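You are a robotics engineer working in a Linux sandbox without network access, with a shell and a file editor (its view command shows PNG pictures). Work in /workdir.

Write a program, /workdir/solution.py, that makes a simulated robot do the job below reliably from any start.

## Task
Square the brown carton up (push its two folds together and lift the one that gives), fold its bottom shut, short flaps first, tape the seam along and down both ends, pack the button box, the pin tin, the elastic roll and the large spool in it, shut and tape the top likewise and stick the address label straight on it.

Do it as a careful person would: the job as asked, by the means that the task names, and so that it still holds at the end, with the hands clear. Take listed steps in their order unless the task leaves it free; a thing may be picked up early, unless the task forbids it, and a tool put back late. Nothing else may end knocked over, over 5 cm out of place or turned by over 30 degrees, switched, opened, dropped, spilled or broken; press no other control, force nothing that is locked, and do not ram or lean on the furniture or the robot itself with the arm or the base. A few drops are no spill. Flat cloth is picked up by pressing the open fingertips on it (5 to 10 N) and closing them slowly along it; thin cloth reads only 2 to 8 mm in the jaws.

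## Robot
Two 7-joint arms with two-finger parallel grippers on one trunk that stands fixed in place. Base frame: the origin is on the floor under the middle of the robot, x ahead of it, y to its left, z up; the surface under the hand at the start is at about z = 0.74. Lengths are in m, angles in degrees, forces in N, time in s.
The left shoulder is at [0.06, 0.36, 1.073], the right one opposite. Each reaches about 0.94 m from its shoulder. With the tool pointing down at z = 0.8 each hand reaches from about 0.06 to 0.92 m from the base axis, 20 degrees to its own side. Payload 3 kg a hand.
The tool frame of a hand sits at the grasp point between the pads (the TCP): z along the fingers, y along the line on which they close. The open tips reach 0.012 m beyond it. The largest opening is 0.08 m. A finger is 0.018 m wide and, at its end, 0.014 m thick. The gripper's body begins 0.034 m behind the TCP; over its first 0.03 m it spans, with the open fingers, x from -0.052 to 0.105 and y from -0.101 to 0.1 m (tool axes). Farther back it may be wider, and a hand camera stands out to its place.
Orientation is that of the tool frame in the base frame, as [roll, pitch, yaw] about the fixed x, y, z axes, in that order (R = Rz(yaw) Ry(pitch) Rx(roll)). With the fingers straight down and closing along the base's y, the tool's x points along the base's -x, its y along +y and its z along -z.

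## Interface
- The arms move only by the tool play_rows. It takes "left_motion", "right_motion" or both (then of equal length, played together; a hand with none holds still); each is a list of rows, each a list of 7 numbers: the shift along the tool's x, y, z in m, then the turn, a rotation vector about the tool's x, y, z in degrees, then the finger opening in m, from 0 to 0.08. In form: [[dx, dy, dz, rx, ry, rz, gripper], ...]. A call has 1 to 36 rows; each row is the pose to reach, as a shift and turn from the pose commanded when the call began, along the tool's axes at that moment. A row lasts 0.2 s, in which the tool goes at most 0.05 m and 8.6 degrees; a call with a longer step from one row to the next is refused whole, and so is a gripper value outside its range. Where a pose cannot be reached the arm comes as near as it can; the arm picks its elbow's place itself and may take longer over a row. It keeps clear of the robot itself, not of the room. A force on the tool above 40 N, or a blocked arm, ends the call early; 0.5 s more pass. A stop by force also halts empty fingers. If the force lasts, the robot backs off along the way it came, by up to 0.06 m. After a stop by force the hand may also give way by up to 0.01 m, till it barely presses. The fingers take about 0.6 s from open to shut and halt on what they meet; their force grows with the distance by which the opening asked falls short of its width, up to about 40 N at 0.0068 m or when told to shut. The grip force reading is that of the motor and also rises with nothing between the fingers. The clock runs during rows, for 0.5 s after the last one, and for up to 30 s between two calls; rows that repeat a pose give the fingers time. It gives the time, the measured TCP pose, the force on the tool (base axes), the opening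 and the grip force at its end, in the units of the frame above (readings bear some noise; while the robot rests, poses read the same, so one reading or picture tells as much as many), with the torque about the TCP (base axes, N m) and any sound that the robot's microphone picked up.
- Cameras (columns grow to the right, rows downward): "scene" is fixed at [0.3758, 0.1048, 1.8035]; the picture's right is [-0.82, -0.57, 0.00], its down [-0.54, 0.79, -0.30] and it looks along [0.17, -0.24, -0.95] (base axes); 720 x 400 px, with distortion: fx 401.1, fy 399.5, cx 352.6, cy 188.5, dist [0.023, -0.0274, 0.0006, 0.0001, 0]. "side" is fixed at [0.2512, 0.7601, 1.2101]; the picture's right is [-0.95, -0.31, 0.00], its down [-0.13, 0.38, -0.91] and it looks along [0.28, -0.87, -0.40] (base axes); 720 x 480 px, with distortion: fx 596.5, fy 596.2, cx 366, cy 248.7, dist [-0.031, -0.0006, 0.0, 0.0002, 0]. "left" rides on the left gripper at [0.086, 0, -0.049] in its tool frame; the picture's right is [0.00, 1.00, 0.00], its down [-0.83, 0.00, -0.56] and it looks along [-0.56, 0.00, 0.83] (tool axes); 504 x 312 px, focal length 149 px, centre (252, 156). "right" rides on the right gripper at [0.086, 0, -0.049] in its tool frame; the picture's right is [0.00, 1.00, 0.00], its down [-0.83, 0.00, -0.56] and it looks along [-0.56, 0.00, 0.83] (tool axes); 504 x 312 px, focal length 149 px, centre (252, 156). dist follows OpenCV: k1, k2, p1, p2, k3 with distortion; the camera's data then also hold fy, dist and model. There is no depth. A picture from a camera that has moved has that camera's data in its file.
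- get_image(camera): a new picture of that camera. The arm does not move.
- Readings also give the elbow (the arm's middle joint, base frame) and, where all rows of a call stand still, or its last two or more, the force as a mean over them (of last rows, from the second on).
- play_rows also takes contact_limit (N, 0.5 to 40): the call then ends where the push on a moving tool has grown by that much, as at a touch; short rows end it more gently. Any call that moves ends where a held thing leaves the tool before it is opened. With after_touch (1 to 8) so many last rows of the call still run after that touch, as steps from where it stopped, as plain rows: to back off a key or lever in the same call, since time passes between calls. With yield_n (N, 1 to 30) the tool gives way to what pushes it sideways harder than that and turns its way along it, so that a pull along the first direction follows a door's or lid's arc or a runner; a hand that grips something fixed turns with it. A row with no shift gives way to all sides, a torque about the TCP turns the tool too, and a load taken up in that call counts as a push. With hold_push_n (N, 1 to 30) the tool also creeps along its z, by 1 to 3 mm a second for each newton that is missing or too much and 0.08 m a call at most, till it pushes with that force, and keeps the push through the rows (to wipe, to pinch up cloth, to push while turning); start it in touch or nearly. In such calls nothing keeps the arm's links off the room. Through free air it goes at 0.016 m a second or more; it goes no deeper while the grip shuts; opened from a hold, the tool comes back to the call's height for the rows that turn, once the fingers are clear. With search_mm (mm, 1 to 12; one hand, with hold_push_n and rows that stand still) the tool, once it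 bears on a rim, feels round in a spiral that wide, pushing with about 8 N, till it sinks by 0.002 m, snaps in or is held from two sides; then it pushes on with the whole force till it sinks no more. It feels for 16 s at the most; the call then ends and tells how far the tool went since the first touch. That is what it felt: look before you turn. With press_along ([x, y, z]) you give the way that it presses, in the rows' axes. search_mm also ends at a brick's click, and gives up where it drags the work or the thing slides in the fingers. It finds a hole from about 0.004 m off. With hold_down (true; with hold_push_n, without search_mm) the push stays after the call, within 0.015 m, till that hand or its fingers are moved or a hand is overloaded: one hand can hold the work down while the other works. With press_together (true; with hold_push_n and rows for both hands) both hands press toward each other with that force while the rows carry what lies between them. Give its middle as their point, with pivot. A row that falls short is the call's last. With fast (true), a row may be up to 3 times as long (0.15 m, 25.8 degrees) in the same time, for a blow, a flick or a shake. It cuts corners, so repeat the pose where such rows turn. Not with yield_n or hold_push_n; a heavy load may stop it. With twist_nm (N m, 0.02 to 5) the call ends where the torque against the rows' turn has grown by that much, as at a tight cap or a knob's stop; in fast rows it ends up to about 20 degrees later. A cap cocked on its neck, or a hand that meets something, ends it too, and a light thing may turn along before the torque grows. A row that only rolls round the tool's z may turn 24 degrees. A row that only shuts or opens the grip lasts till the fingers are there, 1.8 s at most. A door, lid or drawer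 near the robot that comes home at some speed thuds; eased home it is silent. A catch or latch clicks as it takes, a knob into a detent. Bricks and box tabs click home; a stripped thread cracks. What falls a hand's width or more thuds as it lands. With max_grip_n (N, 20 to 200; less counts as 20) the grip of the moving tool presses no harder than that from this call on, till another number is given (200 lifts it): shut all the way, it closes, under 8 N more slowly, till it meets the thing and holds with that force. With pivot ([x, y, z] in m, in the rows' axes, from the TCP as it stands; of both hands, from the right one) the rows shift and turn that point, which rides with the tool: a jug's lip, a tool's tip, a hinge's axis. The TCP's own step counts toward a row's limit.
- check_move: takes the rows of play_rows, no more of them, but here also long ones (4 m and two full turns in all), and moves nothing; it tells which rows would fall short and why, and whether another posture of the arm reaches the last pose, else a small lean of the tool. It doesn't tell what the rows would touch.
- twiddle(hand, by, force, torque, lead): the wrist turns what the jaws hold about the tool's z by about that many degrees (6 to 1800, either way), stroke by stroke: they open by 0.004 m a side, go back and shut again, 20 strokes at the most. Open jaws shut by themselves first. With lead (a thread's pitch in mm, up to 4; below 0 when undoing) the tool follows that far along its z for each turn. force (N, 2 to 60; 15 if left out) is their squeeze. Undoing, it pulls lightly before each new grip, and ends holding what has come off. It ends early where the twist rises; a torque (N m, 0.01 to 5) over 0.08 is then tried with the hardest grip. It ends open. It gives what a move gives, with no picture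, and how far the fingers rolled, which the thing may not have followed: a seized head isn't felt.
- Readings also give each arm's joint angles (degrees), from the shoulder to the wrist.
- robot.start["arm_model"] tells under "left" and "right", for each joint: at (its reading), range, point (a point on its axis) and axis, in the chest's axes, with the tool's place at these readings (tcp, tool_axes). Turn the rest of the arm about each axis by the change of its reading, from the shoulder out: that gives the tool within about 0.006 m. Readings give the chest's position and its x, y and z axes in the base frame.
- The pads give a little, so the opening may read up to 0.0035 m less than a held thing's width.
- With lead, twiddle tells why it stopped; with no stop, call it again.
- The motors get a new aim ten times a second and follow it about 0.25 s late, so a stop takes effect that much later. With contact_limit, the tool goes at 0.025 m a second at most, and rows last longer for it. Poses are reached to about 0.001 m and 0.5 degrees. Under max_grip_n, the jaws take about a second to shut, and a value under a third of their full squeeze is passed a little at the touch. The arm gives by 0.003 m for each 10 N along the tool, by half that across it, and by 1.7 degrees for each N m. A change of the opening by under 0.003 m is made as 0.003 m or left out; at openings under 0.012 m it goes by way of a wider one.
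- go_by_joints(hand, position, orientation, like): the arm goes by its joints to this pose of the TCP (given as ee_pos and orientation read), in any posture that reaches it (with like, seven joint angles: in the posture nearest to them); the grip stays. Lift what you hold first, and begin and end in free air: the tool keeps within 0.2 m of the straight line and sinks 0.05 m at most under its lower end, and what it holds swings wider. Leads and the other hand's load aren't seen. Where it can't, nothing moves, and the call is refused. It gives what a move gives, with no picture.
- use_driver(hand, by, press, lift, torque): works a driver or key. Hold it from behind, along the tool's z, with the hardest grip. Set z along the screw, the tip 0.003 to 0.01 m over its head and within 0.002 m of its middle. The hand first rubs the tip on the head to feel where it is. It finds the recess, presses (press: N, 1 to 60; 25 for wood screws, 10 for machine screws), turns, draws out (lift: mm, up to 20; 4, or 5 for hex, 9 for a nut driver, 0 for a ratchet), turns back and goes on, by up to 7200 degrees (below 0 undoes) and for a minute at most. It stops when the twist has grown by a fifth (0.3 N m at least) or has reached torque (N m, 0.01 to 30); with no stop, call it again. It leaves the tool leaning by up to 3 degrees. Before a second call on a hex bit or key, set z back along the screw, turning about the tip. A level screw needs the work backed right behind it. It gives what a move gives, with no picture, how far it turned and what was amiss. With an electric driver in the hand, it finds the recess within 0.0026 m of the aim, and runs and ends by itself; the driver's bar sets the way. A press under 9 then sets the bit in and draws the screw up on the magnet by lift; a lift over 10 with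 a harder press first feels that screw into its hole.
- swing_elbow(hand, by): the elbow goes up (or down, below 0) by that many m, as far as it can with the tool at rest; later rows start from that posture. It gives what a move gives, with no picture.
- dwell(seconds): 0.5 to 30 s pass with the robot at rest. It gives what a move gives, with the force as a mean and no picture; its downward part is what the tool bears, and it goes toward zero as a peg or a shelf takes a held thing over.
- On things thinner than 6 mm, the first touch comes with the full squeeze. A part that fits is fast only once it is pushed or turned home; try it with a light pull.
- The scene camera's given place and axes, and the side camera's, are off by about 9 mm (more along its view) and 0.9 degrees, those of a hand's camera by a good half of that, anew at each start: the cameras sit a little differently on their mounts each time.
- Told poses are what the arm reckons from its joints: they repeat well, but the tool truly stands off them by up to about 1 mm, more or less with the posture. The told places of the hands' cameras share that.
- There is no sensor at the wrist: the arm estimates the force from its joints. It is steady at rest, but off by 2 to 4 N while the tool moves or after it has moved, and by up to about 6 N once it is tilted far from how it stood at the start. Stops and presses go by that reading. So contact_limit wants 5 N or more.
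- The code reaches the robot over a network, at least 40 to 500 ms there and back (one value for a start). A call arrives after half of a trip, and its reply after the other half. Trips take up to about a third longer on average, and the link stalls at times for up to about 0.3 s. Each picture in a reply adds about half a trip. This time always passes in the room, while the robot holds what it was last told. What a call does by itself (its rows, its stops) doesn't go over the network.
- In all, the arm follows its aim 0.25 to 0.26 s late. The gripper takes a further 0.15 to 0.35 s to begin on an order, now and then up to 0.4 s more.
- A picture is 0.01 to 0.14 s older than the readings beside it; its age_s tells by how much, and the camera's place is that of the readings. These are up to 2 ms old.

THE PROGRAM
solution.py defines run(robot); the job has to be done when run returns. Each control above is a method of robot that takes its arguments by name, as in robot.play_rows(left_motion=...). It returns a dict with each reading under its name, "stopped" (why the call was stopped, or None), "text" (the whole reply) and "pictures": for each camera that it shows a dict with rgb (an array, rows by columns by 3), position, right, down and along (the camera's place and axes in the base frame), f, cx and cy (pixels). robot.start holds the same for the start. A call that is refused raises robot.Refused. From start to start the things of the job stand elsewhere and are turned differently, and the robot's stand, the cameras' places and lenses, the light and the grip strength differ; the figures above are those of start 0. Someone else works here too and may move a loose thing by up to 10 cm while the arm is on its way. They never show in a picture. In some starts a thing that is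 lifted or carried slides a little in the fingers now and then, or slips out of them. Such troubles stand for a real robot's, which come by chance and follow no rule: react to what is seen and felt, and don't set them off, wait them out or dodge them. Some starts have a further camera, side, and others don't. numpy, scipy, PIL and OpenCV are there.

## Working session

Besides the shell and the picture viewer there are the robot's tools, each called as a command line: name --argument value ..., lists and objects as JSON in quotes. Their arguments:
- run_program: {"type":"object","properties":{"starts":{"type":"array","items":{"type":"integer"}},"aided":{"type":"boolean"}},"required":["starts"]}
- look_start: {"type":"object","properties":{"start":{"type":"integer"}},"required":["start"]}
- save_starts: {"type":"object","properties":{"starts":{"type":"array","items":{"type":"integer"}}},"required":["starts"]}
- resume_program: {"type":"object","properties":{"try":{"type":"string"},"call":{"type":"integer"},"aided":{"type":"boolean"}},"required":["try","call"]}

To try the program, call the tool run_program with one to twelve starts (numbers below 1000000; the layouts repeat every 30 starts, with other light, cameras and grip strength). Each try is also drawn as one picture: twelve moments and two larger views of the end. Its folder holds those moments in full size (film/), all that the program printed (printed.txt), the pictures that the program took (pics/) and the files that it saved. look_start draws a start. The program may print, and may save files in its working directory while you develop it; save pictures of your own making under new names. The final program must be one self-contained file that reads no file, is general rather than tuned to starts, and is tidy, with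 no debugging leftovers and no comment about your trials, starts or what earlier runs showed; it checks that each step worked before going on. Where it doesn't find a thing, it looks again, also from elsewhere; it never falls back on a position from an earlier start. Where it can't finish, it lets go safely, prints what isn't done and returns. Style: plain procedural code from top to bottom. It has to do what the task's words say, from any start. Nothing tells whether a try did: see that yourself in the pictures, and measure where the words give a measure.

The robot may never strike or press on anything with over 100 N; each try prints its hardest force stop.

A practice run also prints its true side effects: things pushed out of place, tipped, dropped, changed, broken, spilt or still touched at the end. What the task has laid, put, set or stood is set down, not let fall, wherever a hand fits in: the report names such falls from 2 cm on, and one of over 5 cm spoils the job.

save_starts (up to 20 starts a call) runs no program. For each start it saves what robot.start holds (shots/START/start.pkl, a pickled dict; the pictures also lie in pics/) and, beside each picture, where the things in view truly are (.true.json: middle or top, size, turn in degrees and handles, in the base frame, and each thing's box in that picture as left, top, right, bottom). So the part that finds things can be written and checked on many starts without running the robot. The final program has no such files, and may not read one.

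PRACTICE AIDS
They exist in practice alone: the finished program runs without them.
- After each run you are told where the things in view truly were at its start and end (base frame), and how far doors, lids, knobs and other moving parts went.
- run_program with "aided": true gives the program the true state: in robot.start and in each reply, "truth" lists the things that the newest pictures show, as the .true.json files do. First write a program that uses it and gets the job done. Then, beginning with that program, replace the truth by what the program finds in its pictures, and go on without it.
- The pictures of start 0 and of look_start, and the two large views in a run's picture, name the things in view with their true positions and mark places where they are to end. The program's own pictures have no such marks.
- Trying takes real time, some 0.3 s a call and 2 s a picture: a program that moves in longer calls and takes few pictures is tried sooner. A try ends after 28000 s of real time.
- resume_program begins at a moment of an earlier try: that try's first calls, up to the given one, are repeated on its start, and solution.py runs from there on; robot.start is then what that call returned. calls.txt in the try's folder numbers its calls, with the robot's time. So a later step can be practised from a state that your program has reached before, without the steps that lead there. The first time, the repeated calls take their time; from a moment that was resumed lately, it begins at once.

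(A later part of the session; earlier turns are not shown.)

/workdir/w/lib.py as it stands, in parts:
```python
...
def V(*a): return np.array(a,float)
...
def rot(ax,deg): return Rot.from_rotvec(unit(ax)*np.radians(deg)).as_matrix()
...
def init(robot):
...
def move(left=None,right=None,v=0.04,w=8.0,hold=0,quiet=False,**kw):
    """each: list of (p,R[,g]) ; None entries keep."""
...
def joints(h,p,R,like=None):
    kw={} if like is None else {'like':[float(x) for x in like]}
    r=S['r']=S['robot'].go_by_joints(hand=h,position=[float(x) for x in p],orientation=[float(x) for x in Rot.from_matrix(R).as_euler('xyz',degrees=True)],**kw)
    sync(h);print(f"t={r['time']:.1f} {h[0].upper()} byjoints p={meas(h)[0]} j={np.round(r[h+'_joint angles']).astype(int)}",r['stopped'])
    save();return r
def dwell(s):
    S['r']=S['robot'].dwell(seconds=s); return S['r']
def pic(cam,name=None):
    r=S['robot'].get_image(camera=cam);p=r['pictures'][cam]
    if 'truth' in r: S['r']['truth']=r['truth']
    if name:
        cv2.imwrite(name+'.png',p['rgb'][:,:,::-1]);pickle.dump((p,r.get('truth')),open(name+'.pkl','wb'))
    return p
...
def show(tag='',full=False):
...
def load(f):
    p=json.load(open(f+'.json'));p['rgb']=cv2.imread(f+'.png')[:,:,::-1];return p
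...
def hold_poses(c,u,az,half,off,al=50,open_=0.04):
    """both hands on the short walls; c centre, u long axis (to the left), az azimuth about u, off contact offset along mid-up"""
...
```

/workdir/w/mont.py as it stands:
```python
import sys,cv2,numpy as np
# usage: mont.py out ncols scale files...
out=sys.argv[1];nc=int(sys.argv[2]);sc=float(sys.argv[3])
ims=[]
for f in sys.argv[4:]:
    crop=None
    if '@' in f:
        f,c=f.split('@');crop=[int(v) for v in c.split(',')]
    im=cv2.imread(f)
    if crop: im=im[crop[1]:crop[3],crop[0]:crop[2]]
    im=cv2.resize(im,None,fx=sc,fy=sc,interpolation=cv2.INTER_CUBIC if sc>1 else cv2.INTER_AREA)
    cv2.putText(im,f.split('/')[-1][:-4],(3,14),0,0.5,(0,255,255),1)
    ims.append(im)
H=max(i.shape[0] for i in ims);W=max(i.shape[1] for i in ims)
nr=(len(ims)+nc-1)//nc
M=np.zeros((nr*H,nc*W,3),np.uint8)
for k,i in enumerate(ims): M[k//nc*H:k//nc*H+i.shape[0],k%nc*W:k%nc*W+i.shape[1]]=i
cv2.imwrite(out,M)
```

```bash
cd /workdir; python3 -c "
import pickle,pprint
s=pickle.load(open('shots/0/start.pkl','rb'))
print(s.keys());pprint.pprint(s['arm_model'],width=200,compact=True)
print(s['text'])
for i in range(30):
    s=pickle.load(open(f'shots/{i}/start.pkl','rb'));print(i,s['chest position'],s['left_ee_pos'],s['right_ee_pos'],s['left_orientation'][2],s['right_orientation'][2])
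" | cut -c1-220; cat runs/017_start0/printed.txt | head -20
```

```text
dict_keys(['stopped', 'text', 'time', 'left_ee_pos', 'left_orientation', 'left_force', 'left_ft_torque', 'left_width', 'left_finger_force', 'left_joint angles', 'left_elbow', 'right_ee_pos', 'right_orientation', 'right_f
{'left': {'at': [5.21, 0.95, 0.07, 131.52, -0.02, 47.55, 5.3],
          'axis': [[0.0, 0.0, -1.0], [0.0908, 0.9959, 0.0], [-0.0165, 0.0015, -0.9999], [0.092, 0.9958, 0.0], [-0.7345, 0.0679, 0.6752], [0.0922, 0.9957, 0.0002], [0.0003, -0.0003, 1.0]],
          'point': [[0.06, 0.36, 0.0], [0.06, 0.36, 0.0], [0.0652, 0.3595, 0.316], [0.1474, 0.3519, 0.3146], [0.4849, 0.3208, 0.1162], [0.4849, 0.3208, 0.1162], [0.5725, 0.3127, 0.0091]],
          'range': [[-164.0, 164.0], [-99.0, 99.0], [-164.0, 164.0], [6.0, 174.0], [-164.0, 164.0], [-33.0, 179.0], [-209.0, 119.0]],
          'slides': [False, False, False, False, False, False, False],
          'tcp': [0.5724, 0.3127, -0.0909],
          'tool_axes': [[-1.0, -0.0002, 0.0003], [-0.0002, 1.0, 0.0003], [-0.0003, 0.0003, -1.0]]},
 'right': {'at': [5.2, 2.78, 2.24, 112.56, -0.12, 64.67, 7.5],
           'axis': [[0.0, 0.0, 1.0], [-0.0907, 0.9959, 0.0], [0.0482, 0.0044, 0.9988], [-0.1295, 0.9916, 0.0019], [0.8961, 0.1178, -0.4278], [-0.1304, 0.9915, 0.0], [0.0, 0.0, -1.0]],
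           'point': [[0.06, -0.36, 0.0], [0.06, -0.36, 0.0], [0.0752, -0.3586, 0.3156], [0.1569, -0.3479, 0.3116], [0.5361, -0.2983, 0.2219], [0.5361, -0.2983, 0.2219], [0.6233, -0.2868, 0.1149]],
           'range': [[-164.0, 164.0], [-99.0, 99.0], [-164.0, 164.0], [6.0, 174.0], [-164.0, 164.0], [-33.0, 179.0], [-209.0, 119.0]],
           'slides': [False, False, False, False, False, False, False],
           'tcp': [0.6233, -0.2868, 0.0149],
           'tool_axes': [[-1.0, 0.0001, 0.0], [0.0001, 1.0, 0.0], [0.0, 0.0, -1.0]]}}
time: 0.0
left_ee_pos: [0.5722, 0.3128, 0.9821]
left_orientation: [180.0, 0.0, 180.0]
left_force: [0.0, 0.0, 0.0]
left_ft_torque: [0.0, 0.0, 0.0]
left_width: 0.0799
left_finger_force: 0.0
left_joint angles: [5.2, 0.9, 0.1, 131.5, 0.0, 47.5, 5.3]
left_elbow: [0.1471, 0.3519, 1.388]
right_ee_pos: [0.6235, -0.2866, 1.0878]
right_orientation: [-180.0, 0.0, -180.0]
right_force: [0.0, 0.0, 0.0]
right_ft_torque: [0.0, 0.0, 0.0]
right_width: 0.0799
right_finger_force: 0.1
right_joint angles: [5.2, 2.8, 2.2, 112.6, -0.1, 64.7, 7.5]
right_elbow: [0.1572, -0.348, 1.3851]
chest position: [0.0001, -0.0, 1.0732]
chest axes: [[1.0, 0.0004, 0.0], [-0.0004, 1.0, 0.0], [0.0, 0.0, 1.0]]
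0 [0.0001, -0.0, 1.0732] [0.5722, 0.3128, 0.9821] [0.6235, -0.2866, 1.0878] 180.0 -180.0
1 [0.0, 0.0001, 1.0729] [0.5746, 0.2704, 1.0056] [0.6207, -0.2175, 1.08] 180.0 -179.9
2 [-0.0001, 0.0, 1.0731] [0.5036, 0.2671, 1.0108] [0.5498, -0.2178, 0.9953] -180.0 -179.9
3 [-0.0, 0.0001, 1.073] [0.5578, 0.3149, 0.9843] [0.5233, -0.0928, 1.0216] 180.0 180.0
4 [-0.0001, -0.0003, 1.073] [0.6189, 0.2249, 1.0167] [0.4836, -0.3064, 1.0804] -179.8 -179.9
5 [-0.0001, -0.0001, 1.0731] [0.6377, 0.1515, 1.0806] [0.4399, -0.3145, 1.0467] 180.0 180.0
6 [0.0, -0.0001, 1.073] [0.5302, 0.1729, 1.052] [0.5705, -0.3764, 0.9991] -179.9 -179.9
7 [0.0, -0.0001, 1.0731] [0.509, 0.115, 1.003] [0.5665, -0.3733, 0.9937] 180.0 180.0
8 [0.0002, -0.0001, 1.0731] [0.5279, 0.0881, 0.9995] [0.4795, -0.266, 1.0167] 180.0 -180.0
9 [0.0, 0.0001, 1.0731] [0.5336, 0.1535, 1.0885] [0.5127, -0.2762, 1.0454] -180.0 -179.9
10 [0.0001, -0.0002, 1.073] [0.5371, 0.3248, 1.0205] [0.4948, -0.2018, 1.0249] -180.0 -179.9
11 [-0.0, 0.0, 1.073] [0.5302, 0.2126, 1.0689] [0.5383, -0.251, 1.0236] -179.9 -180.0
12 [-0.0002, -0.0002, 1.073] [0.483, 0.2305, 1.0205] [0.5503, -0.2891, 0.9896] 180.0 -180.0
13 [-0.0, -0.0, 1.073] [0.5801, 0.261, 1.0235] [0.5447, -0.1669, 0.984] -179.9 -179.9
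14 [0.0001, 0.0, 1.0731] [0.4805, 0.0663, 1.03] [0.5826, -0.3564, 1.0326] -180.0 -179.9
15 [-0.0001, 0.0, 1.0731] [0.5964, 0.1722, 0.9867] [0.5885, -0.3022, 1.0622] -180.0 -179.7
16 [0.0, 0.0002, 1.0732] [0.561, 0.3823, 1.0251] [0.6574, -0.2248, 1.0323] -179.9 -179.9
17 [0.0, -0.0002, 1.073] [0.6101, 0.2478, 1.0101] [0.5114, -0.235, 0.9867] 180.0 179.7
18 [-0.0001, -0.0001, 1.073] [0.4973, 0.3233, 1.0035] [0.5421, -0.1293, 1.0351] 180.0 -179.9
19 [0.0, -0.0001, 1.0732] [0.6333, 0.2944, 1.0344] [0.6301, -0.2903, 1.0386] 180.0 -180.0
20 [0.0002, 0.0002, 1.073] [0.6022, 0.2502, 1.0071] [0.539, -0.2799, 1.0324] 180.0 180.0
21 [-0.0002, -0.0001, 1.0731] [0.6415, 0.1124, 1.0285] [0.4141, -0.309, 1.0058] -179.9 -180.0
22 [-0.0, -0.0001, 1.0729] [0.4815, 0.0601, 0.9893] [0.5246, -0.3379, 0.9818] -179.9 -179.9
23 [0.0, 0.0002, 1.073] [0.5715, 0.1161, 1.0459] [0.4563, -0.2882, 1.0091] -180.0 179.9
24 [0.0, 0.0003, 1.073] [0.4963, 0.1888, 1.0329] [0.5407, -0.3277, 1.0317] 180.0 180.0
25 [-0.0, 0.0002, 1.0732] [0.6342, 0.1283, 1.089] [0.4765, -0.2767, 1.0525] 180.0 -180.0
26 [-0.0001, 0.0001, 1.073] [0.5054, 0.2502, 1.073] [0.6294, -0.2894, 1.0546] 180.0 -180.0
27 [-0.0002, 0.0, 1.073] [0.5214, 0.1291, 1.0492] [0.6169, -0.3265, 1.0857] -179.9 -180.0
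28 [0.0, -0.0001, 1.073] [0.5898, 0.2196, 0.9989] [0.6444, -0.2117, 1.0053] -179.9 -179.9
29 [-0.0001, 0.0001, 1.073] [0.5462, 0.2215, 0.9953] [0.4738, -0.2021, 1.0282] 179.8 -180.0
restored state of t= 91.5 now 91.5
t=96.2 L p=[ 0.5715 -0.0151  0.9615] err=1.3mm/0.5 F=[-0.8  1.3  3.1] w=0.0401 j=[-27  49  72 134  27 -33  54]
t=96.2 R p=[ 0.5606 -0.3048  0.9586] err=2.3mm/0.6 F=[0.7 3.2 3.4] w=0.0401 j=[ 28  -2 -29 146 103  40 -16]
t=97.5 L p=[ 0.5724 -0.0182  0.9308] err=90.8mm/0.4 F=[-1.2  1.5  2.3] w=0.0401 j=[-14  40  50 134  -2 -33  88]
t=97.5 R p=[ 0.5612 -0.2966  0.8994] err=58.9mm/0.5 F=[0.1 0.7 3.7] w=0.0401 j=[ 28   9 -29 145 112  46 -25]
   !! left hand out of reach, approached as far as the arm can: row 2 (row 2: joint 6 at its end (1 is at the shoulder); short by 0.03 m and 0.0 degrees)
t=98.8 L p=[ 0.5714 -0.0188  0.9282] err=90.3mm/0.4 F=[-0.6  1.8  2.7] w=0.0401 j=[-14  40  50 134  -2 -33  87]
t=98.8 R p=[ 0.5609 -0.2958  0.8946] err=56.3mm/0.5 F=[-0.2  3.1  3.6] w=0.0401 j=[ 28  10 -29 145 113  47 -26]
   !! left hand out of reach, approached as far as the arm can: row 2 (row 2: joint 6 at its end (1 is at the shoulder); short by 0.004 m and 0.0 degrees)
TRUTH  C [0.583, -0.159, 0.742] yaw -92.0 tilt 0 Bb=0 Bf=1 Bl=0 Br=-0 Tb=-1 Tf=0 Tl=3 Tr=-0 Wb=91 Wl=89
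t=99.8 L p=[ 0.5722 -0.0198  0.9244] err=86.9mm/0.7 F=[-0.8  2.   3.6] w=0.0401 j=[-14  41  50 134  -3 -33  87]
t=99.8 R p=[ 0.5615 -0.294   0.8897] err=51.7mm/0.5 F=[-1.   3.1  4.6] w=0.0401 j=[ 28  11 -28 144 114  47 -26]
   !! left hand out of reach, approached as far as the arm can: row 2 (row 2: joint 6 at its end (1 is at the shoulder); short by 0.005 m and 0.0 degrees)
TRUTH  C [0.583, -0.159, 0.742] yaw -92.0 tilt 0 Bb=0 Bf=1 Bl=0 Br=-0 Tb=-1 Tf=0 Tl=3 Tr=-0 Wb=91 Wl=89
t=101.0 L p=[ 0.5727 -0.0206  0.9215] err=84.5mm/1.1 F=[-0.4  2.4  4.1] w=0.0401 j=[-14  41  50 134  -2 -33  87]
t=101.0 R p=[ 0.5615 -0.2922  0.8851] err=47.4mm/0.5 F=[0.7 0.5 3.5] w=0.0401 j=[ 28  11 -28 144 115  48 -27]
   !! left hand out of reach, approached as far as the arm can: row 2 (row 2: joint 6 at its end (1 is at the shoulder); short by 0.005 m and 0.0 degrees)
TRUTH  C [0.583, -0.159, 0.742] yaw -92.0 tilt 0 Bb=0 Bf=1 Bl=0 Br=-0 Tb=-1 Tf=0 Tl=3 Tr=-0 Wb=91 Wl=89
t=102.0 L p=[ 0.5722 -0.022   0.9195] err=82.5mm/1.1 F=[-0.6  2.6  3.6] w=0.0401 j=[-13  42  49 134  -2 -33  87]
t=102.0 R p=[ 0.561  -0.2899  0.8814] err=43.5mm/0.2 F=[-0.1  3.1  4.9] w=0.0401 j=[ 28  12 -28 144 115  47 -27]
```

```bash
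cd /workdir; cat > w/ik.py <<'E'
import numpy as np,pickle
from scipy.spatial.transform import Rotation as Rot
_s=pickle.load(open('/workdir/shots/0/start.pkl','rb'));AM=_s['arm_model'];CH=np.array([0,0,1.073])
M={h:{k:np.array(v,float) for k,v in AM[h].items()} for h in AM}
def _rot(a,t):
    K=np.array([[0,-a[2],a[1]],[a[2],0,-a[0]],[-a[1],a[0],0]])
    return np.eye(3)+np.sin(t)[:,None,None]*K+(1-np.cos(t))[:,None,None]*(K@K)
def fk(h,q):
    """q (N,7) deg -> p,R,points,axes"""
    m=M[h];q=np.atleast_2d(q);N=len(q);R=np.tile(np.eye(3),(N,1,1));t=np.zeros((N,3));P=[];A=[]
    for i in range(7):
        a=m['axis'][i]/np.linalg.norm(m['axis'][i]);p=m['point'][i]
        P.append(R@p+t+CH);A.append(R@a)
        Ri=_rot(a,np.radians(q[:,i]-m['at'][i]))
        t=t+np.einsum('nij,nj->ni',R,p-Ri@p);R=R@Ri
    return R@m['tcp']+t+CH,R@m['tool_axes'].T,np.stack(P,1),np.stack(A,1)
def solve(h,p,R,q,it=60,bias=0.3):
    m=M[h];lo,hi=m['range'].T;q=np.array(np.atleast_2d(q),float);mid=(lo+hi)/2;half=(hi-lo)/2
    for k in range(it):
        pp,RR,P,A=fk(h,q)
        e=np.c_[p-pp,0.3*Rot.from_matrix(R@RR.transpose(0,2,1)).as_rotvec()]
        J=np.concatenate([np.cross(A,pp[:,None]-P),0.3*A],2).transpose(0,2,1)
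        Ji=J.transpose(0,2,1)@np.linalg.inv(J@J.transpose(0,2,1)+1e-4*np.eye(6))
        dq=np.einsum('nij,nj->ni',Ji,e)
        if k<it-8:
            n=-bias*((q-mid)/half)**5;n[:,2]-=bias*0.15*np.radians(q[:,2])
            dq+=n-np.einsum('nij,nj->ni',Ji@J,n)
        dq*=np.minimum(1,0.4/np.abs(dq).max(1,keepdims=True).clip(1e-9))
        q=np.clip(q+np.degrees(dq),lo,hi)
    pp,RR,P,A=fk(h,q)
    err=np.linalg.norm(np.c_[p-pp,0.3*Rot.from_matrix(R@RR.transpose(0,2,1)).as_rotvec()],axis=1)
    return q,err,np.minimum(q-lo,hi-q).min(1),P
HOME=np.array([10,15,0,120,0,45,0.])
def path(h,poses,q0=None):
    """follow poses from natural posture; returns joints, errs, margins"""
    q=HOME if q0 is None else q0;Q=[];E=[];G=[]
    for i,(p,R) in enumerate(poses):
        q,e,g,P=solve(h,p,R,q,it=60 if i==0 else 20);Q.append(q[0]);E.append(e[0]);G.append(g[0])
    return np.array(Q),np.array(E),np.array(G)
def allsol(h,p,R,n=40,seed=0):
    lo,hi=M[h]['range'].T;rg=np.random.default_rng(seed);q=rg.uniform(lo,hi,(n,7));q[:,:3]=rg.uniform([-60,-30,-60],[60,60,60],(n,3))
    q,e,g,P=solve(h,p,R,q,it=100);ok=e<0.002;o=[]
    for i in np.argsort(-g):
        if ok[i] and all(np.abs(q[i]-x).max()>25 for x,_,_ in o): o.append((q[i],g[i],P[i]))
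    return o
E
cat > /tmp/t.py <<'E'
import sys;sys.path.insert(0,'/workdir/w')
from lib import *;from ik import *
print(fk('left',[-13,42,49,134,-2,-33,87])[0],fk('right',[18,39,-29,94,51,104,83])[0])
for al in(50,60):
  for c in(V(0.58,-0.16,0.81),V(0.6,-0.22,0.81),V(0.6,-0.1,0.81)):
    for az in(-45,-30,-15,60,75):
        H=hold_poses(c,Y,az,0.1,0.025*Z,al)
        s=f'{al} {c[:2]} {az}: '
        for h in H:
            Q,E,G=path(h,[H[h][:2]]);s+=f'{np.round(Q[0]).astype(int)} e{E[0]*1000:.0f} m{G[0]:.0f} | '
        print(s)
E
python3 /tmp/t.py
python3 - <<'E'
import json,numpy as np
for i in range(30):
    T={}
    for c in('scene','side','left','right'):
        for t in json.load(open(f'/workdir/shots/{i}/pics/000_{c}.true.json'))['things']: T[t['name']]=t
    def f(n): 
        t=[v for k,v in T.items() if k==n or (n=='gun' and 'gun' in k)]
        return '(%.2f %.2f %4.0f)'%(t[0]['centre'][0],t[0]['centre'][1],t[0].get('yaw',0)) if t else '      -        '
    print(i,'C',f('brown carton'),'B',f('notions board'),'F',f('label feeder'),'G',f('gun'),'K',f('grey cardigan'),[ (k,v['centre'][:2]) for k,v in T.items() if not any(s in k for s in('carton','board','feeder','gun','cardigan','label','spool','tin','box','roll'))])
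E
```

```text
[[ 0.5689 -0.0196  0.9126]] [[ 0.6082 -0.2764  0.9254]]
50 [ 0.58 -0.16] -45: [ 57  35 -19 114 152  29 -27] e0 m12 | [ -8  20   9 138 115  42 -35] e0 m36 | 
50 [ 0.58 -0.16] -30: [ 41  34  -2 111 126  19  -2] e0 m38 | [ -4  20   7 135  97  37  -8] e0 m39 | 
50 [ 0.58 -0.16] -15: [ 30  34   9 112  92  19  35] e0 m52 | [ -1  21   3 132  77  40  19] e0 m42 | 
50 [ 0.58 -0.16] 60: [ 35  60 -20  74  72 100 109] e0 m10 | [ 16  54 -27  86  51 112  87] e0 m32 | 
50 [ 0.58 -0.16] 75: [ 31  68 -19  63  77 111 119] e13 m0 | [ 14  64 -30  74  57 127  97] e0 m22 | 
50 [ 0.6  -0.22] -45: [ 66  44 -26 102 150  25 -17] e0 m14 | [-15  22   8 134 105  44 -31] e0 m40 | 
50 [ 0.6  -0.22] -30: [ 44  41  -1  99 120  14   7] e0 m44 | [-10  22   5 132  88  41  -5] e0 m42 | 
50 [ 0.6  -0.22] -15: [ 36  40   6 101  85  18  46] e0 m51 | [ -7  23   1 128  70  44  20] e0 m46 | 
50 [ 0.6  -0.22] 60: [ 34  69 -16  57  74  99 118] e0 m1 | [  8  58 -26  77  48 116  86] e0 m33 | 
50 [ 0.6  -0.22] 75: [ 29  82 -13  37  80 109 119] e83 m0 | [  5  69 -28  62  53 132  98] e0 m21 | 
50 [ 0.6 -0.1] -45: [ 38  31  -7 118 146  30 -33] e0 m18 | [ -1  23  10 132 123  38 -35] e0 m41 | 
50 [ 0.6 -0.1] -30: [ 28  32   5 115 120  21  -4] e0 m44 | [  2  23   9 130 102  33  -7] e0 m44 | 
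50 [ 0.6 -0.1] -15: [ 24  32   9 115  89  23  32] e0 m56 | [  5  23   5 128  80  36  23] e0 m46 | 
50 [ 0.6 -0.1] 60: [ 31  60 -22  74  69 104 106] e0 m13 | [ 19  56 -26  81  57 112  92] e0 m27 | 
50 [ 0.6 -0.1] 75: [ 27  69 -20  62  74 115 119] e2 m0 | [ 17  66 -28  69  62 126 104] e0 m15 | 
60 [ 0.58 -0.16] -45: [ 90  50 -50 113 151  25   0] e0 m13 | [  1  18   5 138 129  33 -41] e0 m35 | 
60 [ 0.58 -0.16] -30: [ 57  36 -15 109 121  11  12] e0 m43 | [  2  18   6 135 104  25  -9] e0 m39 | 
60 [ 0.58 -0.16] -15: [ 42  33  -1 113  77  14  55] e0 m47 | [  5  19   2 134  74  29  26] e0 m40 | 
60 [ 0.58 -0.16] 60: [ 37  66 -24  61  68 108 113] e0 m6 | [ 19  56 -29  80  46 114  86] e0 m33 | 
60 [ 0.58 -0.16] 75: [ 29  80 -20  41  76 120 119] e52 m0 | [ 15  68 -30  65  50 131  96] e0 m23 | 
60 [ 0.6  -0.22] -45: [ 22  51  28 111  24 -33  80] e18 m0 | [ -9  20   7 135 118  34 -37] e0 m39 | 
60 [ 0.6  -0.22] -30: [ 18  48  35 105  55 -18  56] e0 m15 | [ -5  20   5 133  94  29  -6] e0 m41 | 
60 [ 0.6  -0.22] -15: [ 52  40  -9 102  72  18  66] e0 m51 | [ -2  21   1 131  67  33  26] e0 m43 | 
60 [ 0.6  -0.22] 60: [ 28  84  -8  27  62 107 119] e60 m0 | [ 11  60 -27  71  42 118  85] e0 m34 | 
60 [ 0.6  -0.22] 75: [ 16  77  21  46  39 104 119] e97 m0 | [  4  74 -26  51  46 136  98] e0 m21 | 
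60 [ 0.6 -0.1] -45: [ 74  40 -40 117 151  26 -16] e0 m13 | [ 13  21   0 132 136  30 -41] e0 m28 | 
60 [ 0.6 -0.1] -30: [ 45  32  -8 113 120  13   5] e0 m44 | [  9  22   6 129 108  21  -7] e0 m45 | 
60 [ 0.6 -0.1] -15: [ 34  31   1 116  77  16  49] e0 m49 | [ 11  22   3 129  75  26  31] e0 m45 | 
60 [ 0.6 -0.1] 60: [ 32  66 -25  62  65 111 109] e0 m10 | [ 22  60 -29  74  52 115  92] e0 m27 | 
60 [ 0.6 -0.1] 75: [ 24  80 -21  39  73 124 119] e39 m0 | [ 16  71 -27  57  57 131 105] e0 m14 | 
0 C (0.58 -0.15  -90) B (0.51 0.21  -14) F (0.74 0.07  -90) G       -         K (0.74 0.31    0) []
1 C (0.62 -0.14  -96) B (0.63 0.13 -107) F       -         G       -         K (0.84 0.26    0) []
2 C (0.66 -0.13  -76) B (0.66 0.15   92) F       -         G       -         K       -         []
3 C (0.58 -0.05  -81) B (0.52 0.25   60) F       -         G       -         K (0.74 0.36    0) []
4 C (0.62 -0.20  -44) B (0.58 0.07   68) F (0.82 -0.03 -103) G       -         K (0.80 0.21    0) []
5 C (0.58 -0.27  -51) B (0.57 0.07 -117) F       -         G       -         K (0.80 0.21    0) []
6 C (0.46 -0.19  -62) B (0.45 0.05  -89) F (0.65 0.04  -95) G (0.49 -0.54   13) K (0.65 0.26    0) []
7 C (0.65 -0.28  -44) B (0.64 0.00  -90) F       -         G       -         K       -         []
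8 C (0.57 -0.19  -67) B (0.49 0.05  -90) F (0.67 0.02  -92) G       -         K       -         []
9 C (0.66 -0.25 -107) B (0.64 0.05  -90) F       -         G       -         K       -         []
10 C (0.55 -0.13  -68) B (0.47 0.23 -106) F       -         G       -         K (0.69 0.36    0) []
11 C (0.64 -0.11 -103) B (0.54 0.15  -97) F       -         G (0.61 -0.45   18) K       -         []
12 C (0.71 -0.15 -109) B (0.64 0.10  -90) F       -         G (0.71 -0.52   10) K       -         []
13 C (0.56 -0.08  -99) B       -         F       -         G       -         K       -         []
14 C (0.59 -0.24  -26) B (0.53 0.08  177) F       -         G       -         K       -         []
15 C (0.63 -0.15  -90) B (0.59 0.10  -90) F (0.80 0.07  -90) G       -         K (0.80 0.31    0) []
16 C (0.62 -0.07 -116) B (0.55 0.19  168) F       -         G (0.63 -0.42    9) K (0.74 0.41    0) []
17 C (0.60 -0.19 -111) B (0.53 0.17 -113) F       -         G       -         K (0.74 0.31    0) []
18 C (0.67 -0.06  -85) B (0.56 0.22 -179) F       -         G       -         K       -         []
19 C (0.64 -0.14  -84) B (0.64 0.15  -90) F       -         G       -         K (0.84 0.36    0) []
20 C (0.48 -0.15  -90) B (0.45 0.08  165) F (0.65 0.07  -90) G       -         K (0.65 0.31    0) []
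21 C (0.61 -0.28  -71) B (0.54 0.00  -90) F (0.72 -0.04  -78) G       -         K (0.74 0.21    0) []
22 C (0.54 -0.26 -103) B (0.49 0.00  -90) F       -         G       -         K       -         []
23 C (0.53 -0.20  -90) B       -         F (0.69 0.02  -90) G       -         K       -         []
24 C (0.63 -0.19  -68) B (0.61 0.14  163) F       -         G       -         K       -         []
25 C (0.63 -0.26  -66) B (0.64 0.00  -90) F       -         G       -         K (0.84 0.21    0) []
26 C (0.55 -0.14  -70) B (0.55 0.11    2) F       -         G (0.57 -0.49   10) K       -         []
27 C (0.64 -0.18 -110) B (0.54 0.05  -90) F (0.77 0.06 -100) G       -         K (0.74 0.26    0) []
28 C (0.47 -0.13  -70) B (0.44 0.15  -90) F (0.63 0.14 -123) G       -         K (0.65 0.36    0) []
29 C (0.62 -0.16  -83) B (0.55 0.14  -85) F       -         G       -         K (0.80 0.26    0) []
```

```bash
cd /workdir; cat > solution.py <<'E'
import sys;sys.path.insert(0,'/workdir/w')
from lib import *
def run(robot):
    init(robot)
    c=V(0.583,-0.161,0.8135);u=rot(Z,-2)@Y;f=np.cross(u,Z)
    off=-0.015*f+0.025*Z;a0=-33
    H=hold_poses(c,u,a0,0.13,off+0.10*Z)
    move(left=(None,None,0.04),right=(None,None,0.04))
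    joints('left',*H['left'][:2],like=[41,34,-2,111,126,19,-2])
    joints('right',*H['right'][:2],like=[-4,20,7,135,97,37,-8])
    move(**hold_poses(c,u,a0,0.115,off),hold=1)
    pic('side','s1')
    move(**hold_poses(c,u,a0,0.104,off),v=0.004,hold=2);show()
    move(**hold_poses(c,u,a0,0.102,off),v=0.004,hold=2);show()
    move(**hold_poses(c,u,a0,0.100,off),v=0.004,hold=2);show()
    move(**hold_poses(c,u,a0,0.099,off),v=0.004,hold=2);show()
    c2=c+V(0,0,0.09)
    move(**hold_poses(c2,u,a0,0.099,off),v=0.02,hold=2);show()
    P=[hold_poses(c2,u,a0+a,0.099,rot(u,a)@off) for a in np.linspace(0,90,16)[1:]]
    move(left=[p['left'] for p in P],right=[p['right'] for p in P],hold=2);show()
    pic('side','s2')
    c3=V(c[0],c[1],0.74+0.1205)
    o2=rot(u,90)@off
    move(**hold_poses(c3+0.004*Z,u,a0+90,0.099,o2),v=0.01,hold=2);show()
    move(**hold_poses(c3,u,a0+90,0.099,o2),v=0.01,hold=2);show()
    move(**hold_poses(c3,u,a0+90,0.115,o2),v=0.004,hold=2);show()
    move(**hold_poses(c3,u,a0+90,0.16,o2+0.05*Z),hold=2);show()
    pic('side','s3');pic('scene','s4')
E
```

```text
(no output)
```

resume_program --try "016_start0" --call 56 --aided true

```text
start 0: the program ran to its end; ended at 121 s after 18 calls; force stops 2, the hardest at 42 N; side effects: none; picture: runs/018_start0/film.png
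truly, at the start (base frame, m): brown carton middle [0.58, -0.15, 0.742], turned -90.0 degrees; button box middle [0.453, 0.183, 0.76], turned -11.0 degrees; brown carton inside top [0.535, -0.15, 0.813], turned -90.0 degrees; pin tin middle [0.554, 0.158, 0.758], turned -19.0 degrees; elastic roll middle [0.474, 0.268, 0.76], turned -14.0 degrees; large spool middle [0.575, 0.244, 0.776], turned -14.0 degrees; address label middle [0.719, 0.07, 0.815], turned -90.0 degrees; notions board middle [0.514, 0.213, 0.744], turned -14.0 degrees; grey cardigan middle [0.745, 0.309, 0.768], its own corners (two of the hem, then the upper outer ends) [[0.753, 0.383, 0.743], [0.815, 0.23, 0.743], [0.744, 0.255, 0.745], [0.688, 0.311, 0.742]], the middle of its top edge [0.802, 0.337, 0.742], 16% lying open; brown carton back top flap middle [0.666, -0.29, 0.751], turned to 0.0 degrees (shut 90.0, open 0.0); brown carton back wall middle [0.58, -0.29, 0.751], turned to 178.0 degrees (shut 90.0, open 0.0); brown carton back bottom flap middle [0.494, -0.29, 0.751], turned to 0.0 degrees (shut 90.0, open 0.0); label feeder middle [0.745, 0.07, 0.777], turned -90.0 degrees; brown carton front top flap middle [0.666, -0.15, 0.742], turned to 0.0 degrees (shut 90.0, open 0.0); brown carton left top flap middle [0.662, -0.12, 0.748], turned to 0.0 degrees (shut 90.0, open 0.0); brown carton left wall middle [0.58, -0.12, 0.748], turned to 2.0 degrees (shut 90.0, open 0.0)
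truly, at the end (base frame, m): brown carton middle [0.52, -0.123, 0.742], turned -98.0 degrees; button box middle [0.453, 0.183, 0.76], turned -11.0 degrees; brown carton inside top [0.476, -0.117, 0.813], turned -98.0 degrees; pin tin middle [0.554, 0.158, 0.758], turned -19.0 degrees; elastic roll middle [0.474, 0.268, 0.76], turned -14.0 degrees; large spool middle [0.575, 0.244, 0.776], turned -14.0 degrees; address label middle [0.719, 0.071, 0.815], turned -90.0 degrees; brown carton left top flap middle [0.613, -0.049, 0.812], turned to 2.7 degrees (shut 90.0, open 0.0); brown carton right top flap middle [0.587, -0.248, 0.812], turned to 1.5 degrees (shut 90.0, open 0.0); brown carton left wall middle [0.532, -0.036, 0.813], turned to 78.0 degrees (shut 90.0, open 0.0); brown carton back top flap middle [0.602, -0.163, 0.882], turned to 1.4 degrees (shut 90.0, open 0.0); brown carton right wall middle [0.505, -0.238, 0.812], turned to 78.0 degrees (shut 90.0, open 0.0); brown carton back wall middle [0.517, -0.152, 0.882], turned to 102.0 degrees (shut 90.0, open 0.0); brown carton left bottom flap middle [0.45, -0.026, 0.813], turned to 0.0 degrees (shut 90.0, open 0.0); label feeder middle [0.745, 0.071, 0.777], turned -90.0 degrees; brown carton front top flap middle [0.606, -0.134, 0.742], turned to 1.2 degrees (shut 90.0, open 0.0)
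truly, parts that move: brown carton back top flap turns from 90 (shut) to 0 (open) degrees: 0 at the start, -1.3 to 5.1 on the way, 1.4 at the end; brown carton back wall turns from 90 (shut) to 0 (open) degrees: 178 at the start, 83.2 to 178 on the way, 102 at the end; brown carton back bottom flap turns from 90 (shut) to 0 (open) degrees: 0 at the start, 0 to 0.1 on the way, 0.1 at the end; brown carton front top flap turns from 90 (shut) to 0 (open) degrees: 0 at the start, 0 to 5.6 on the way, 1.2 at the end; brown carton left top flap turns from 90 (shut) to 0 (open) degrees: 0 at the start, 0 to 4.3 on the way, 2.7 at the end; brown carton left wall turns from 90 (shut) to 0 (open) degrees: 2 at the start, 2 to 96.8 on the way, 78 at the end; brown carton right wall turns from 90 (shut) to 0 (open) degrees: 96.8 at the start, 78 to 96.8 on the way, 78 at the end; brown carton right top flap turns from 90 (shut) to 0 (open) degrees: -0 at the start, -0 to 3 on the way, 1.5 at the end
[ 32  33   8 112 130  17 -14]
t=106.2 R p=[ 0.563  -0.278   0.8419] err=4.2mm/0.3 F=[ 0.5 -6.3  3.1] w=0.0401 j=[ 16  18 -13 139 107  42 -14]
TRUTH  C [0.583, -0.159, 0.742] yaw -92.0 tilt 0 Bb=0 Bf=1 Bl=0 Br=-0 Tb=-1 Tl=3 Tr=-0 Wb=91 Wl=89 Wr=89
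t=108.2 L p=[ 0.5709 -0.0426  0.9305] err=4.4mm/0.7 F=[-1.5  7.9  2. ] w=0.0401 j=[ 28  22  14 116 113  11   5]
t=108.2 R p=[ 0.5619 -0.277   0.9307] err=3.1mm/0.4 F=[-1.1 -4.8  3.2] w=0.0401 j=[ 16   3 -13 143  94  38   1]
TRUTH  C [0.583, -0.158, 0.772] yaw -92.0 tilt 0 Bb=0 Bl=0 Br=-0 Tb=-1 Tl=3 Tr=-0 Wb=91 Wl=89 Wr=89
t=112.2 L p=[ 0.6143 -0.0484  0.9192] err=1.3mm/0.4 F=[0.3 0.7 2. ] w=0.0401 j=[ 20  55   3  67  54  96 119]
t=112.2 R p=[ 0.6069 -0.2754  0.9207] err=0.4mm/0.1 F=[ 0.7 -1.7  2. ] w=0.0401 j=[  6  43 -16  86  46 110  95]
TRUTH  C [0.533, -0.151, 0.742] yaw -88.0 tilt 0 Bb=0 Bl=0 Br=-0 Tb=-0 Tf=1 Tl=3 Tr=-0 Wb=94 Wl=86 Wr=86
t=114.5 L p=[ 0.6262 -0.0485  0.9064] err=27.5mm/2.9 F=[2.1 1.6 7.8] w=0.0394 j=[ 19  57   3  65  54  94 116]
t=114.5 R p=[ 0.6066 -0.2764  0.8821] err=1.2mm/0.2 F=[ 0.2 -3.1  1.2] w=0.0401 j=[  6  47 -15  86  46 108  93]
   !! stopped in row 6 (left hand): the force on the tool passed its limit at 42 N (the readings are from after the stop); the commanded pose is now the measured one
TRUTH  C [0.532, -0.149, 0.747] yaw -89.0 tilt 6 Bb=0 Bl=0 Br=-0 Tb=5 Tf=6 Tl=2 Tr=2 Wb=96 Wl=84 Wr=84
t=116.1 L p=[ 0.6233 -0.0494  0.8983] err=22.6mm/2.1 F=[2.8 1.4 1.4] w=0.0384 j=[ 19  58   4  65  53  94 116]
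t=116.1 R p=[ 0.607  -0.2754  0.8778] err=0.5mm/0.1 F=[ 0.4 -0.6  1.9] w=0.0401 j=[  6  47 -15  86  46 108  93]
   !! stopped in row 5 (left hand): the force on the tool passed its limit at 40 N (the readings are from after the stop); the commanded pose is now the measured one
TRUTH  C [0.521, -0.124, 0.742] yaw -98.0 tilt 0 Bl=0 Br=0 Tb=1 Tf=1 Tl=4 Tr=3 Wb=101 Wl=79 Wr=79
t=118.7 L p=[ 0.6149 -0.034   0.88  ] err=3.1mm/0.6 F=[ 1.3 -3.5  6.6] w=0.0398 j=[ 19  58   3  68  52  94 115]
t=118.7 R p=[ 0.6064 -0.2915  0.8784] err=1.0mm/0.1 F=[0.  0.5 0.7] w=0.0401 j=[  5  48 -16  85  45 108  92]
TRUTH  C [0.52, -0.123, 0.742] yaw -98.0 tilt 0 Bl=0 Tb=1 Tf=1 Tl=3 Tr=2 Wb=102 Wl=78 Wr=78
t=120.1 L p=[0.6166 0.0131 0.9281] err=1.0mm/0.3 F=[ 0.3 -0.2  2. ] w=0.0398 j=[ 15  50   2  74  51  98 114]
t=120.1 R p=[ 0.6048 -0.3366  0.9278] err=0.5mm/0.1 F=[ 0.3 -2.   0.6] w=0.0401 j=[  2  44 -17  83  42 114  92]
TRUTH  C [0.52, -0.123, 0.742] yaw -98.0 tilt 0 Bl=0 Tb=1 Tf=1 Tl=3 Tr=2 Wb=102 Wl=78 Wr=78
```

```bash
cd /workdir; head -24 runs/018_start0/printed.txt; python3 w/mont.py /tmp/m.png 2 1 runs/018_start0/s1.png runs/018_start0/s2.png
```

```text
restored state of t= 91.5 now 91.5
t=92.9 L p=[0.5806 0.0368 0.9661] err=1.5mm/0.4 F=[0.1 0.7 1.6] w=0.0401 j=[-30  27  60 122   3  32 -67]
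t=92.9 R p=[ 0.579  -0.3536  1.0804] err=1.9mm/0.5 F=[0.8 0.4 0.7] w=0.0401 j=[ 13  -6 -12 124  -1  61  92]
t=96.3 L byjoints p=[ 0.5713 -0.016   0.9416] j=[ 27  19  12 120 113  14   4] None
t=99.2 R byjoints p=[ 0.5611 -0.3053  0.9412] j=[ 15   2 -16 144  89  40   3] None
t=100.7 L p=[ 0.5703 -0.03    0.8403] err=1.4mm/0.4 F=[-1.   1.3  3.2] w=0.0401 j=[ 30  32   8 113 129  18 -14]
t=100.7 R p=[ 0.5614 -0.2898  0.8416] err=0.4mm/0.1 F=[0.8 2.6 3.4] w=0.0401 j=[ 15  18 -14 140 105  44 -14]
t=102.5 L p=[ 0.5695 -0.0415  0.8412] err=0.9mm/0.5 F=[-1.1  1.7  2.2] w=0.0401 j=[ 31  33   8 112 130  17 -14]
t=102.5 R p=[ 0.5622 -0.2787  0.8414] err=0.3mm/0.1 F=[-0.6  3.3  4.3] w=0.0401 j=[ 15  18 -13 139 106  43 -14]
TRUTH  C [0.583, -0.159, 0.742] yaw -92.0 tilt 0 Bb=0 Bf=1 Bl=0 Br=-0 Tb=-1 Tl=3 Tr=-0 Wb=91 Wl=89 Wr=89
t=103.7 L p=[ 0.5696 -0.0417  0.8411] err=2.3mm/0.4 F=[-1.2  4.5  2.1] w=0.0401 j=[ 32  33   8 112 130  17 -14]
t=103.7 R p=[ 0.5619 -0.2782  0.8413] err=1.3mm/0.2 F=[-0.5 -0.9  4. ] w=0.0401 j=[ 16  18 -13 139 107  42 -14]
TRUTH  C [0.584, -0.159, 0.742] yaw -92.0 tilt 0 Bb=0 Bf=1 Bl=0 Br=-0 Tb=-1 Tl=3 Tr=-0 Wb=91 Wl=89 Wr=89
t=105.0 L p=[ 0.5703 -0.0416  0.8409] err=4.3mm/0.4 F=[-1.4  7.4  1.8] w=0.0401 j=[ 32  33   8 112 130  17 -13]
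t=105.0 R p=[ 0.562  -0.278   0.8415] err=3.1mm/0.3 F=[ 0.1 -4.9  3.5] w=0.0401 j=[ 16  18 -13 139 107  42 -14]
TRUTH  C [0.583, -0.159, 0.742] yaw -92.0 tilt 0 Bb=0 Bf=1 Bl=0 Br=-0 Tb=-1 Tl=3 Tr=-0 Wb=91 Wl=89 Wr=89
t=106.2 L p=[ 0.5704 -0.0415  0.8405] err=5.4mm/0.5 F=[-1.3  8.5  1.9] w=0.0401 j=[ 32  33   8 112 130  17 -14]
t=106.2 R p=[ 0.563  -0.278   0.8419] err=4.2mm/0.3 F=[ 0.5 -6.3  3.1] w=0.0401 j=[ 16  18 -13 139 107  42 -14]
TRUTH  C [0.583, -0.159, 0.742] yaw -92.0 tilt 0 Bb=0 Bf=1 Bl=0 Br=-0 Tb=-1 Tl=3 Tr=-0 Wb=91 Wl=89 Wr=89
t=108.2 L p=[ 0.5709 -0.0426  0.9305] err=4.4mm/0.7 F=[-1.5  7.9  2. ] w=0.0401 j=[ 28  22  14 116 113  11   5]
t=108.2 R p=[ 0.5619 -0.277   0.9307] err=3.1mm/0.4 F=[-1.1 -4.8  3.2] w=0.0401 j=[ 16   3 -13 143  94  38   1]
TRUTH  C [0.583, -0.158, 0.772] yaw -92.0 tilt 0 Bb=0 Bl=0 Br=-0 Tb=-1 Tl=3 Tr=-0 Wb=91 Wl=89 Wr=89
t=112.2 L p=[ 0.6143 -0.0484  0.9192] err=1.3mm/0.4 F=[0.3 0.7 2. ] w=0.0401 j=[ 20  55   3  67  54  96 119]
t=112.2 R p=[ 0.6069 -0.2754  0.9207] err=0.4mm/0.1 F=[ 0.7 -1.7  2. ] w=0.0401 j=[  6  43 -16  86  46 110  95]
```

View /tmp/m.png

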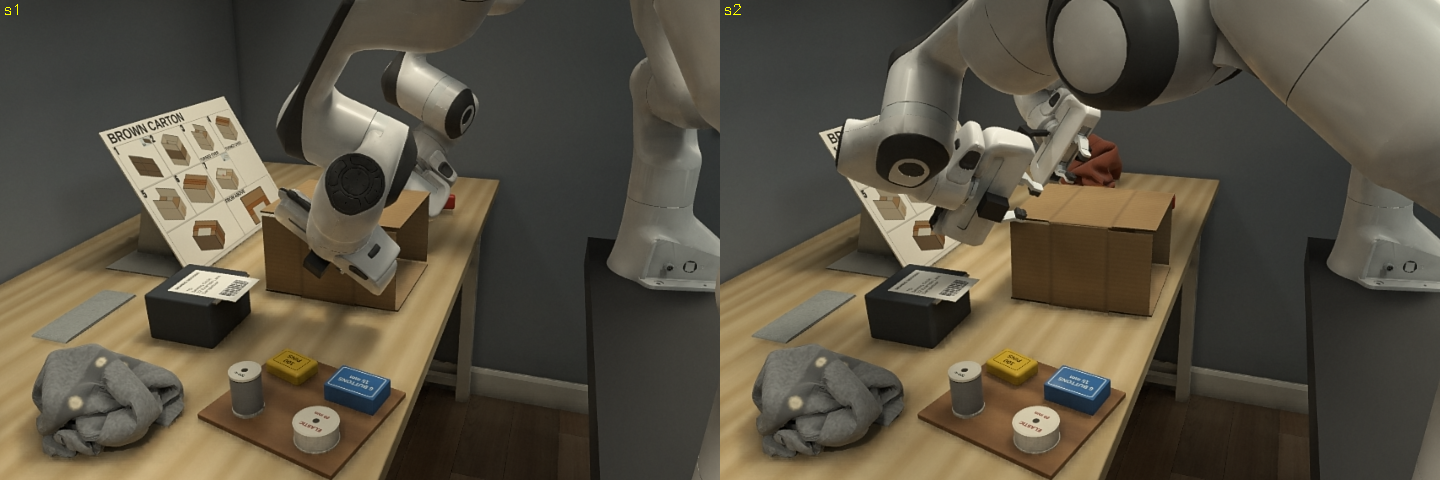

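```bash
cd /workdir; grep -n -E "^(6[0-9]|7[0-9]) " runs/018_start0/calls.txt; cat > solution.py <<'E'
import sys;sys.path.insert(0,'/workdir/w')
from lib import *
def run(robot):
    init(robot)
    c=V(0.583,-0.161,0.8135);u=rot(Z,-2)@Y;f=np.cross(u,Z)
    off=-0.015*f+0.025*Z;a0=-33
    for dz in(0.005,0.01,0.02,0.04):
        move(**hold_poses(c+dz*Z,u,a0,0.099,off),v=0.004,hold=2);show(dz)
    for i in range(4):
        dwell(0.5);show()
    pic('left','s1');pic('right','s2')
E
```

```text
60:60 100.7 s play_rows
61:61 100.8 s get_image
62:62 102.5 s play_rows
63:63 103.7 s play_rows
64:64 105.0 s play_rows
65:65 106.2 s play_rows
66:66 108.2 s play_rows
67:67 112.2 s play_rows
68:68 112.4 s get_image
69:69 114.5 s play_rows
70:70 116.1 s play_rows
71:71 118.7 s play_rows
72:72 120.1 s play_rows
73:73 120.2 s get_image
74:74 120.4 s get_image
```

resume_program --try "018_start0" --call 65 --aided true

```text
start 0: the program ran to its end; ended at 118 s after 10 calls; force stops 0; side effects: np carton right is still touched; np carton left is still touched; picture: runs/019_start0/film.png
truly, at the start (base frame, m): brown carton middle [0.58, -0.15, 0.742], turned -90.0 degrees; button box middle [0.453, 0.183, 0.76], turned -11.0 degrees; brown carton inside top [0.535, -0.15, 0.813], turned -90.0 degrees; pin tin middle [0.554, 0.158, 0.758], turned -19.0 degrees; elastic roll middle [0.474, 0.268, 0.76], turned -14.0 degrees; large spool middle [0.575, 0.244, 0.776], turned -14.0 degrees; address label middle [0.719, 0.07, 0.815], turned -90.0 degrees; notions board middle [0.514, 0.213, 0.744], turned -14.0 degrees; grey cardigan middle [0.745, 0.309, 0.768], its own corners (two of the hem, then the upper outer ends) [[0.753, 0.383,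 0.743], [0.815, 0.23, 0.743], [0.744, 0.255, 0.745], [0.688, 0.311, 0.742]], the middle of its top edge [0.802, 0.337, 0.742], 16% lying open; brown carton back top flap middle [0.666, -0.29, 0.751], turned to 0.0 degrees (shut 90.0, open 0.0); brown carton back wall middle [0.58, -0.29, 0.751], turned to 178.0 degrees (shut 90.0, open 0.0); brown carton back bottom flap middle [0.494, -0.29, 0.751], turned to 0.0 degrees (shut 90.0, open 0.0); label feeder middle [0.745, 0.07, 0.777], turned -90.0 degrees; brown carton front top flap middle [0.666, -0.15, 0.742], turned to 0.0 degrees (shut 90.0, open 0.0); brown carton left top flap middle [0.662, -0.12, 0.748], turned to 0.0 degrees (shut 90.0, open 0.0); brown carton left wall middle [0.58, -0.12, 0.748], turned to 2.0 degrees (shut 90.0, open 0.0)
truly, at the end (base frame, m): brown carton middle [0.583, -0.158, 0.742], turned -92.0 degrees; button box middle [0.453, 0.183, 0.76], turned -11.0 degrees; brown carton inside top [0.538, -0.157, 0.813], turned -92.0 degrees; pin tin middle [0.554, 0.158, 0.758], turned -19.0 degrees; elastic roll middle [0.474, 0.268, 0.76], turned -14.0 degrees; large spool middle [0.575, 0.244, 0.776], turned -14.0 degrees; address label middle [0.719, 0.071, 0.815], turned -90.0 degrees; brown carton left wall middle [0.586, -0.057, 0.814], turned to 89.1 degrees (shut 90.0, open 0.0); brown carton right wall middle [0.579, -0.261, 0.814], turned to 89.1 degrees (shut 90.0, open 0.0); brown carton left bottom flap middle [0.504, -0.055, 0.814], turned to 0.0 degrees (shut 90.0, open 0.0); brown carton right bottom flap middle [0.497, -0.258, 0.813], turned to -0.0 degrees (shut 90.0, open 0.0); brown carton back wall middle [0.583, -0.16, 0.885], turned to 90.9 degrees (shut 90.0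, open 0.0); brown carton left top flap middle [0.669, -0.062, 0.814], turned to 2.5 degrees (shut 90.0, open 0.0); brown carton right top flap middle [0.662, -0.264, 0.813], turned to -0.0 degrees (shut 90.0, open 0.0); brown carton back bottom flap middle [0.497, -0.157, 0.885], turned to 0.0 degrees (shut 90.0, open 0.0); brown carton back top flap middle [0.669, -0.163, 0.886], turned to -1.2 degrees (shut 90.0, open 0.0)
truly, parts that move: brown carton back top flap turns from 90 (shut) to 0 (open) degrees: 0 at the start, -1.3 to 0 on the way, -1.2 at the end; brown carton back wall turns from 90 (shut) to 0 (open) degrees: 178 at the start, 83.2 to 178 on the way, 90.9 at the end; brown carton back bottom flap turns from 90 (shut) to 0 (open) degrees: 0 at the start, 0 to 0 on the way, 0 at the end; brown carton front top flap turns from 90 (shut) to 0 (open) degrees: 0 at the start, 0 to 0.2 on the way, 0.2 at the end; brown carton left top flap turns from 90 (shut) to 0 (open) degrees: 0 at the start, 0 to 2.6 on the way, 2.5 at the end; brown carton left wall turns from 90 (shut) to 0 (open) degrees: 2 at the start, 2 to 96.8 on the way, 89.1 at the end; brown carton right wall turns from 90 (shut) to 0 (open) degrees: 96.8 at the start, 88.6 to 96.8 on the way, 89.1 at the end; brown carton right top flap turns from 90 (shut) to 0 (open) degrees: -0 at the start, -0 to -0 on the way, -0 at the end
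restored state of t= 106.2 now 106.2
t=107.6 L p=[ 0.5701 -0.0419  0.8457] err=5.0mm/0.5 F=[-1.   9.2  1.2] w=0.0401 j=[ 32  32   8 112 129  16 -13]
t=107.6 R p=[ 0.5622 -0.2781  0.847 ] err=4.2mm/0.3 F=[ 0.7 -5.5  1.4] w=0.0401 j=[ 16  17 -13 140 106  42 -13]
TRUTH 0.005 C [0.583, -0.159, 0.742] yaw -92.0 tilt 0 Bb=0 Bl=0 Br=-0 Tb=-1 Tl=3 Tr=-0 Wb=91 Wl=89 Wr=89
t=109.0 L p=[ 0.5703 -0.0419  0.8512] err=5.0mm/0.5 F=[-0.6  9.3  1.1] w=0.0401 j=[ 31  32   9 112 129  16 -12]
t=109.0 R p=[ 0.5615 -0.2785  0.8513] err=4.6mm/0.4 F=[-1.4 -6.4  2.4] w=0.0401 j=[ 16  16 -13 140 106  42 -12]
TRUTH 0.01 C [0.583, -0.159, 0.742] yaw -92.0 tilt 0 Bb=0 Bl=0 Br=-0 Tb=-1 Tl=3 Tr=-0 Wb=91 Wl=89 Wr=89
t=110.7 L p=[ 0.5704 -0.042   0.8603] err=5.0mm/0.5 F=[-0.6 10.4  1.5] w=0.0401 j=[ 31  30   9 112 127  15 -10]
t=110.7 R p=[ 0.5619 -0.2782  0.8609] err=4.3mm/0.4 F=[ 1.3 -7.3  4.2] w=0.0401 j=[ 16  14 -13 140 104  41 -11]
TRUTH 0.02 C [0.583, -0.159, 0.742] yaw -92.0 tilt 0 Bb=0 Bl=0 Br=-0 Tb=-1 Tl=3 Tr=-0 Wb=91 Wl=89 Wr=89
t=112.7 L p=[ 0.5702 -0.0418  0.8807] err=5.1mm/0.6 F=[-1.2  8.8  1.4] w=0.0401 j=[ 30  28  11 114 124  14  -7]
t=112.7 R p=[ 0.5617 -0.2776  0.8816] err=3.7mm/0.3 F=[ 0.1 -7.5  3.1] w=0.0401 j=[ 16  11 -13 141 101  40  -8]
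TRUTH 0.04 C [0.583, -0.158, 0.742] yaw -92.0 tilt 0 Bb=0 Bl=0 Br=-0 Tb=-1 Tl=3 Tr=-0 Wb=91 Wl=89 Wr=89
TRUTH  C [0.583, -0.158, 0.742] yaw -92.0 tilt 0 Bb=0 Bl=0 Br=-0 Tb=-1 Tl=2 Tr=-0 Wb=91 Wl=89 Wr=89
TRUTH  C [0.583, -0.158, 0.742] yaw -92.0 tilt 0 Bb=0 Bl=0 Br=-0 Tb=-1 Tl=2 Tr=-0 Wb=91 Wl=89 Wr=89
TRUTH  C [0.583, -0.158, 0.742] yaw -92.0 tilt 0 Bb=0 Bl=0 Br=-0 Tb=-1 Tl=2 Tr=-0 Wb=91 Wl=89 Wr=89
TRUTH  C [0.583, -0.158, 0.742] yaw -92.0 tilt 0 Bb=0 Bl=0 Br=-0 Tb=-1 Tl=2 Tr=-0 Wb=91 Wl=89 Wr=89
```

```bash
cd /workdir; python3 w/mont.py /tmp/m.png 2 1.6 runs/019_start0/s1.png runs/019_start0/s2.png
```

```text
(no output)
```

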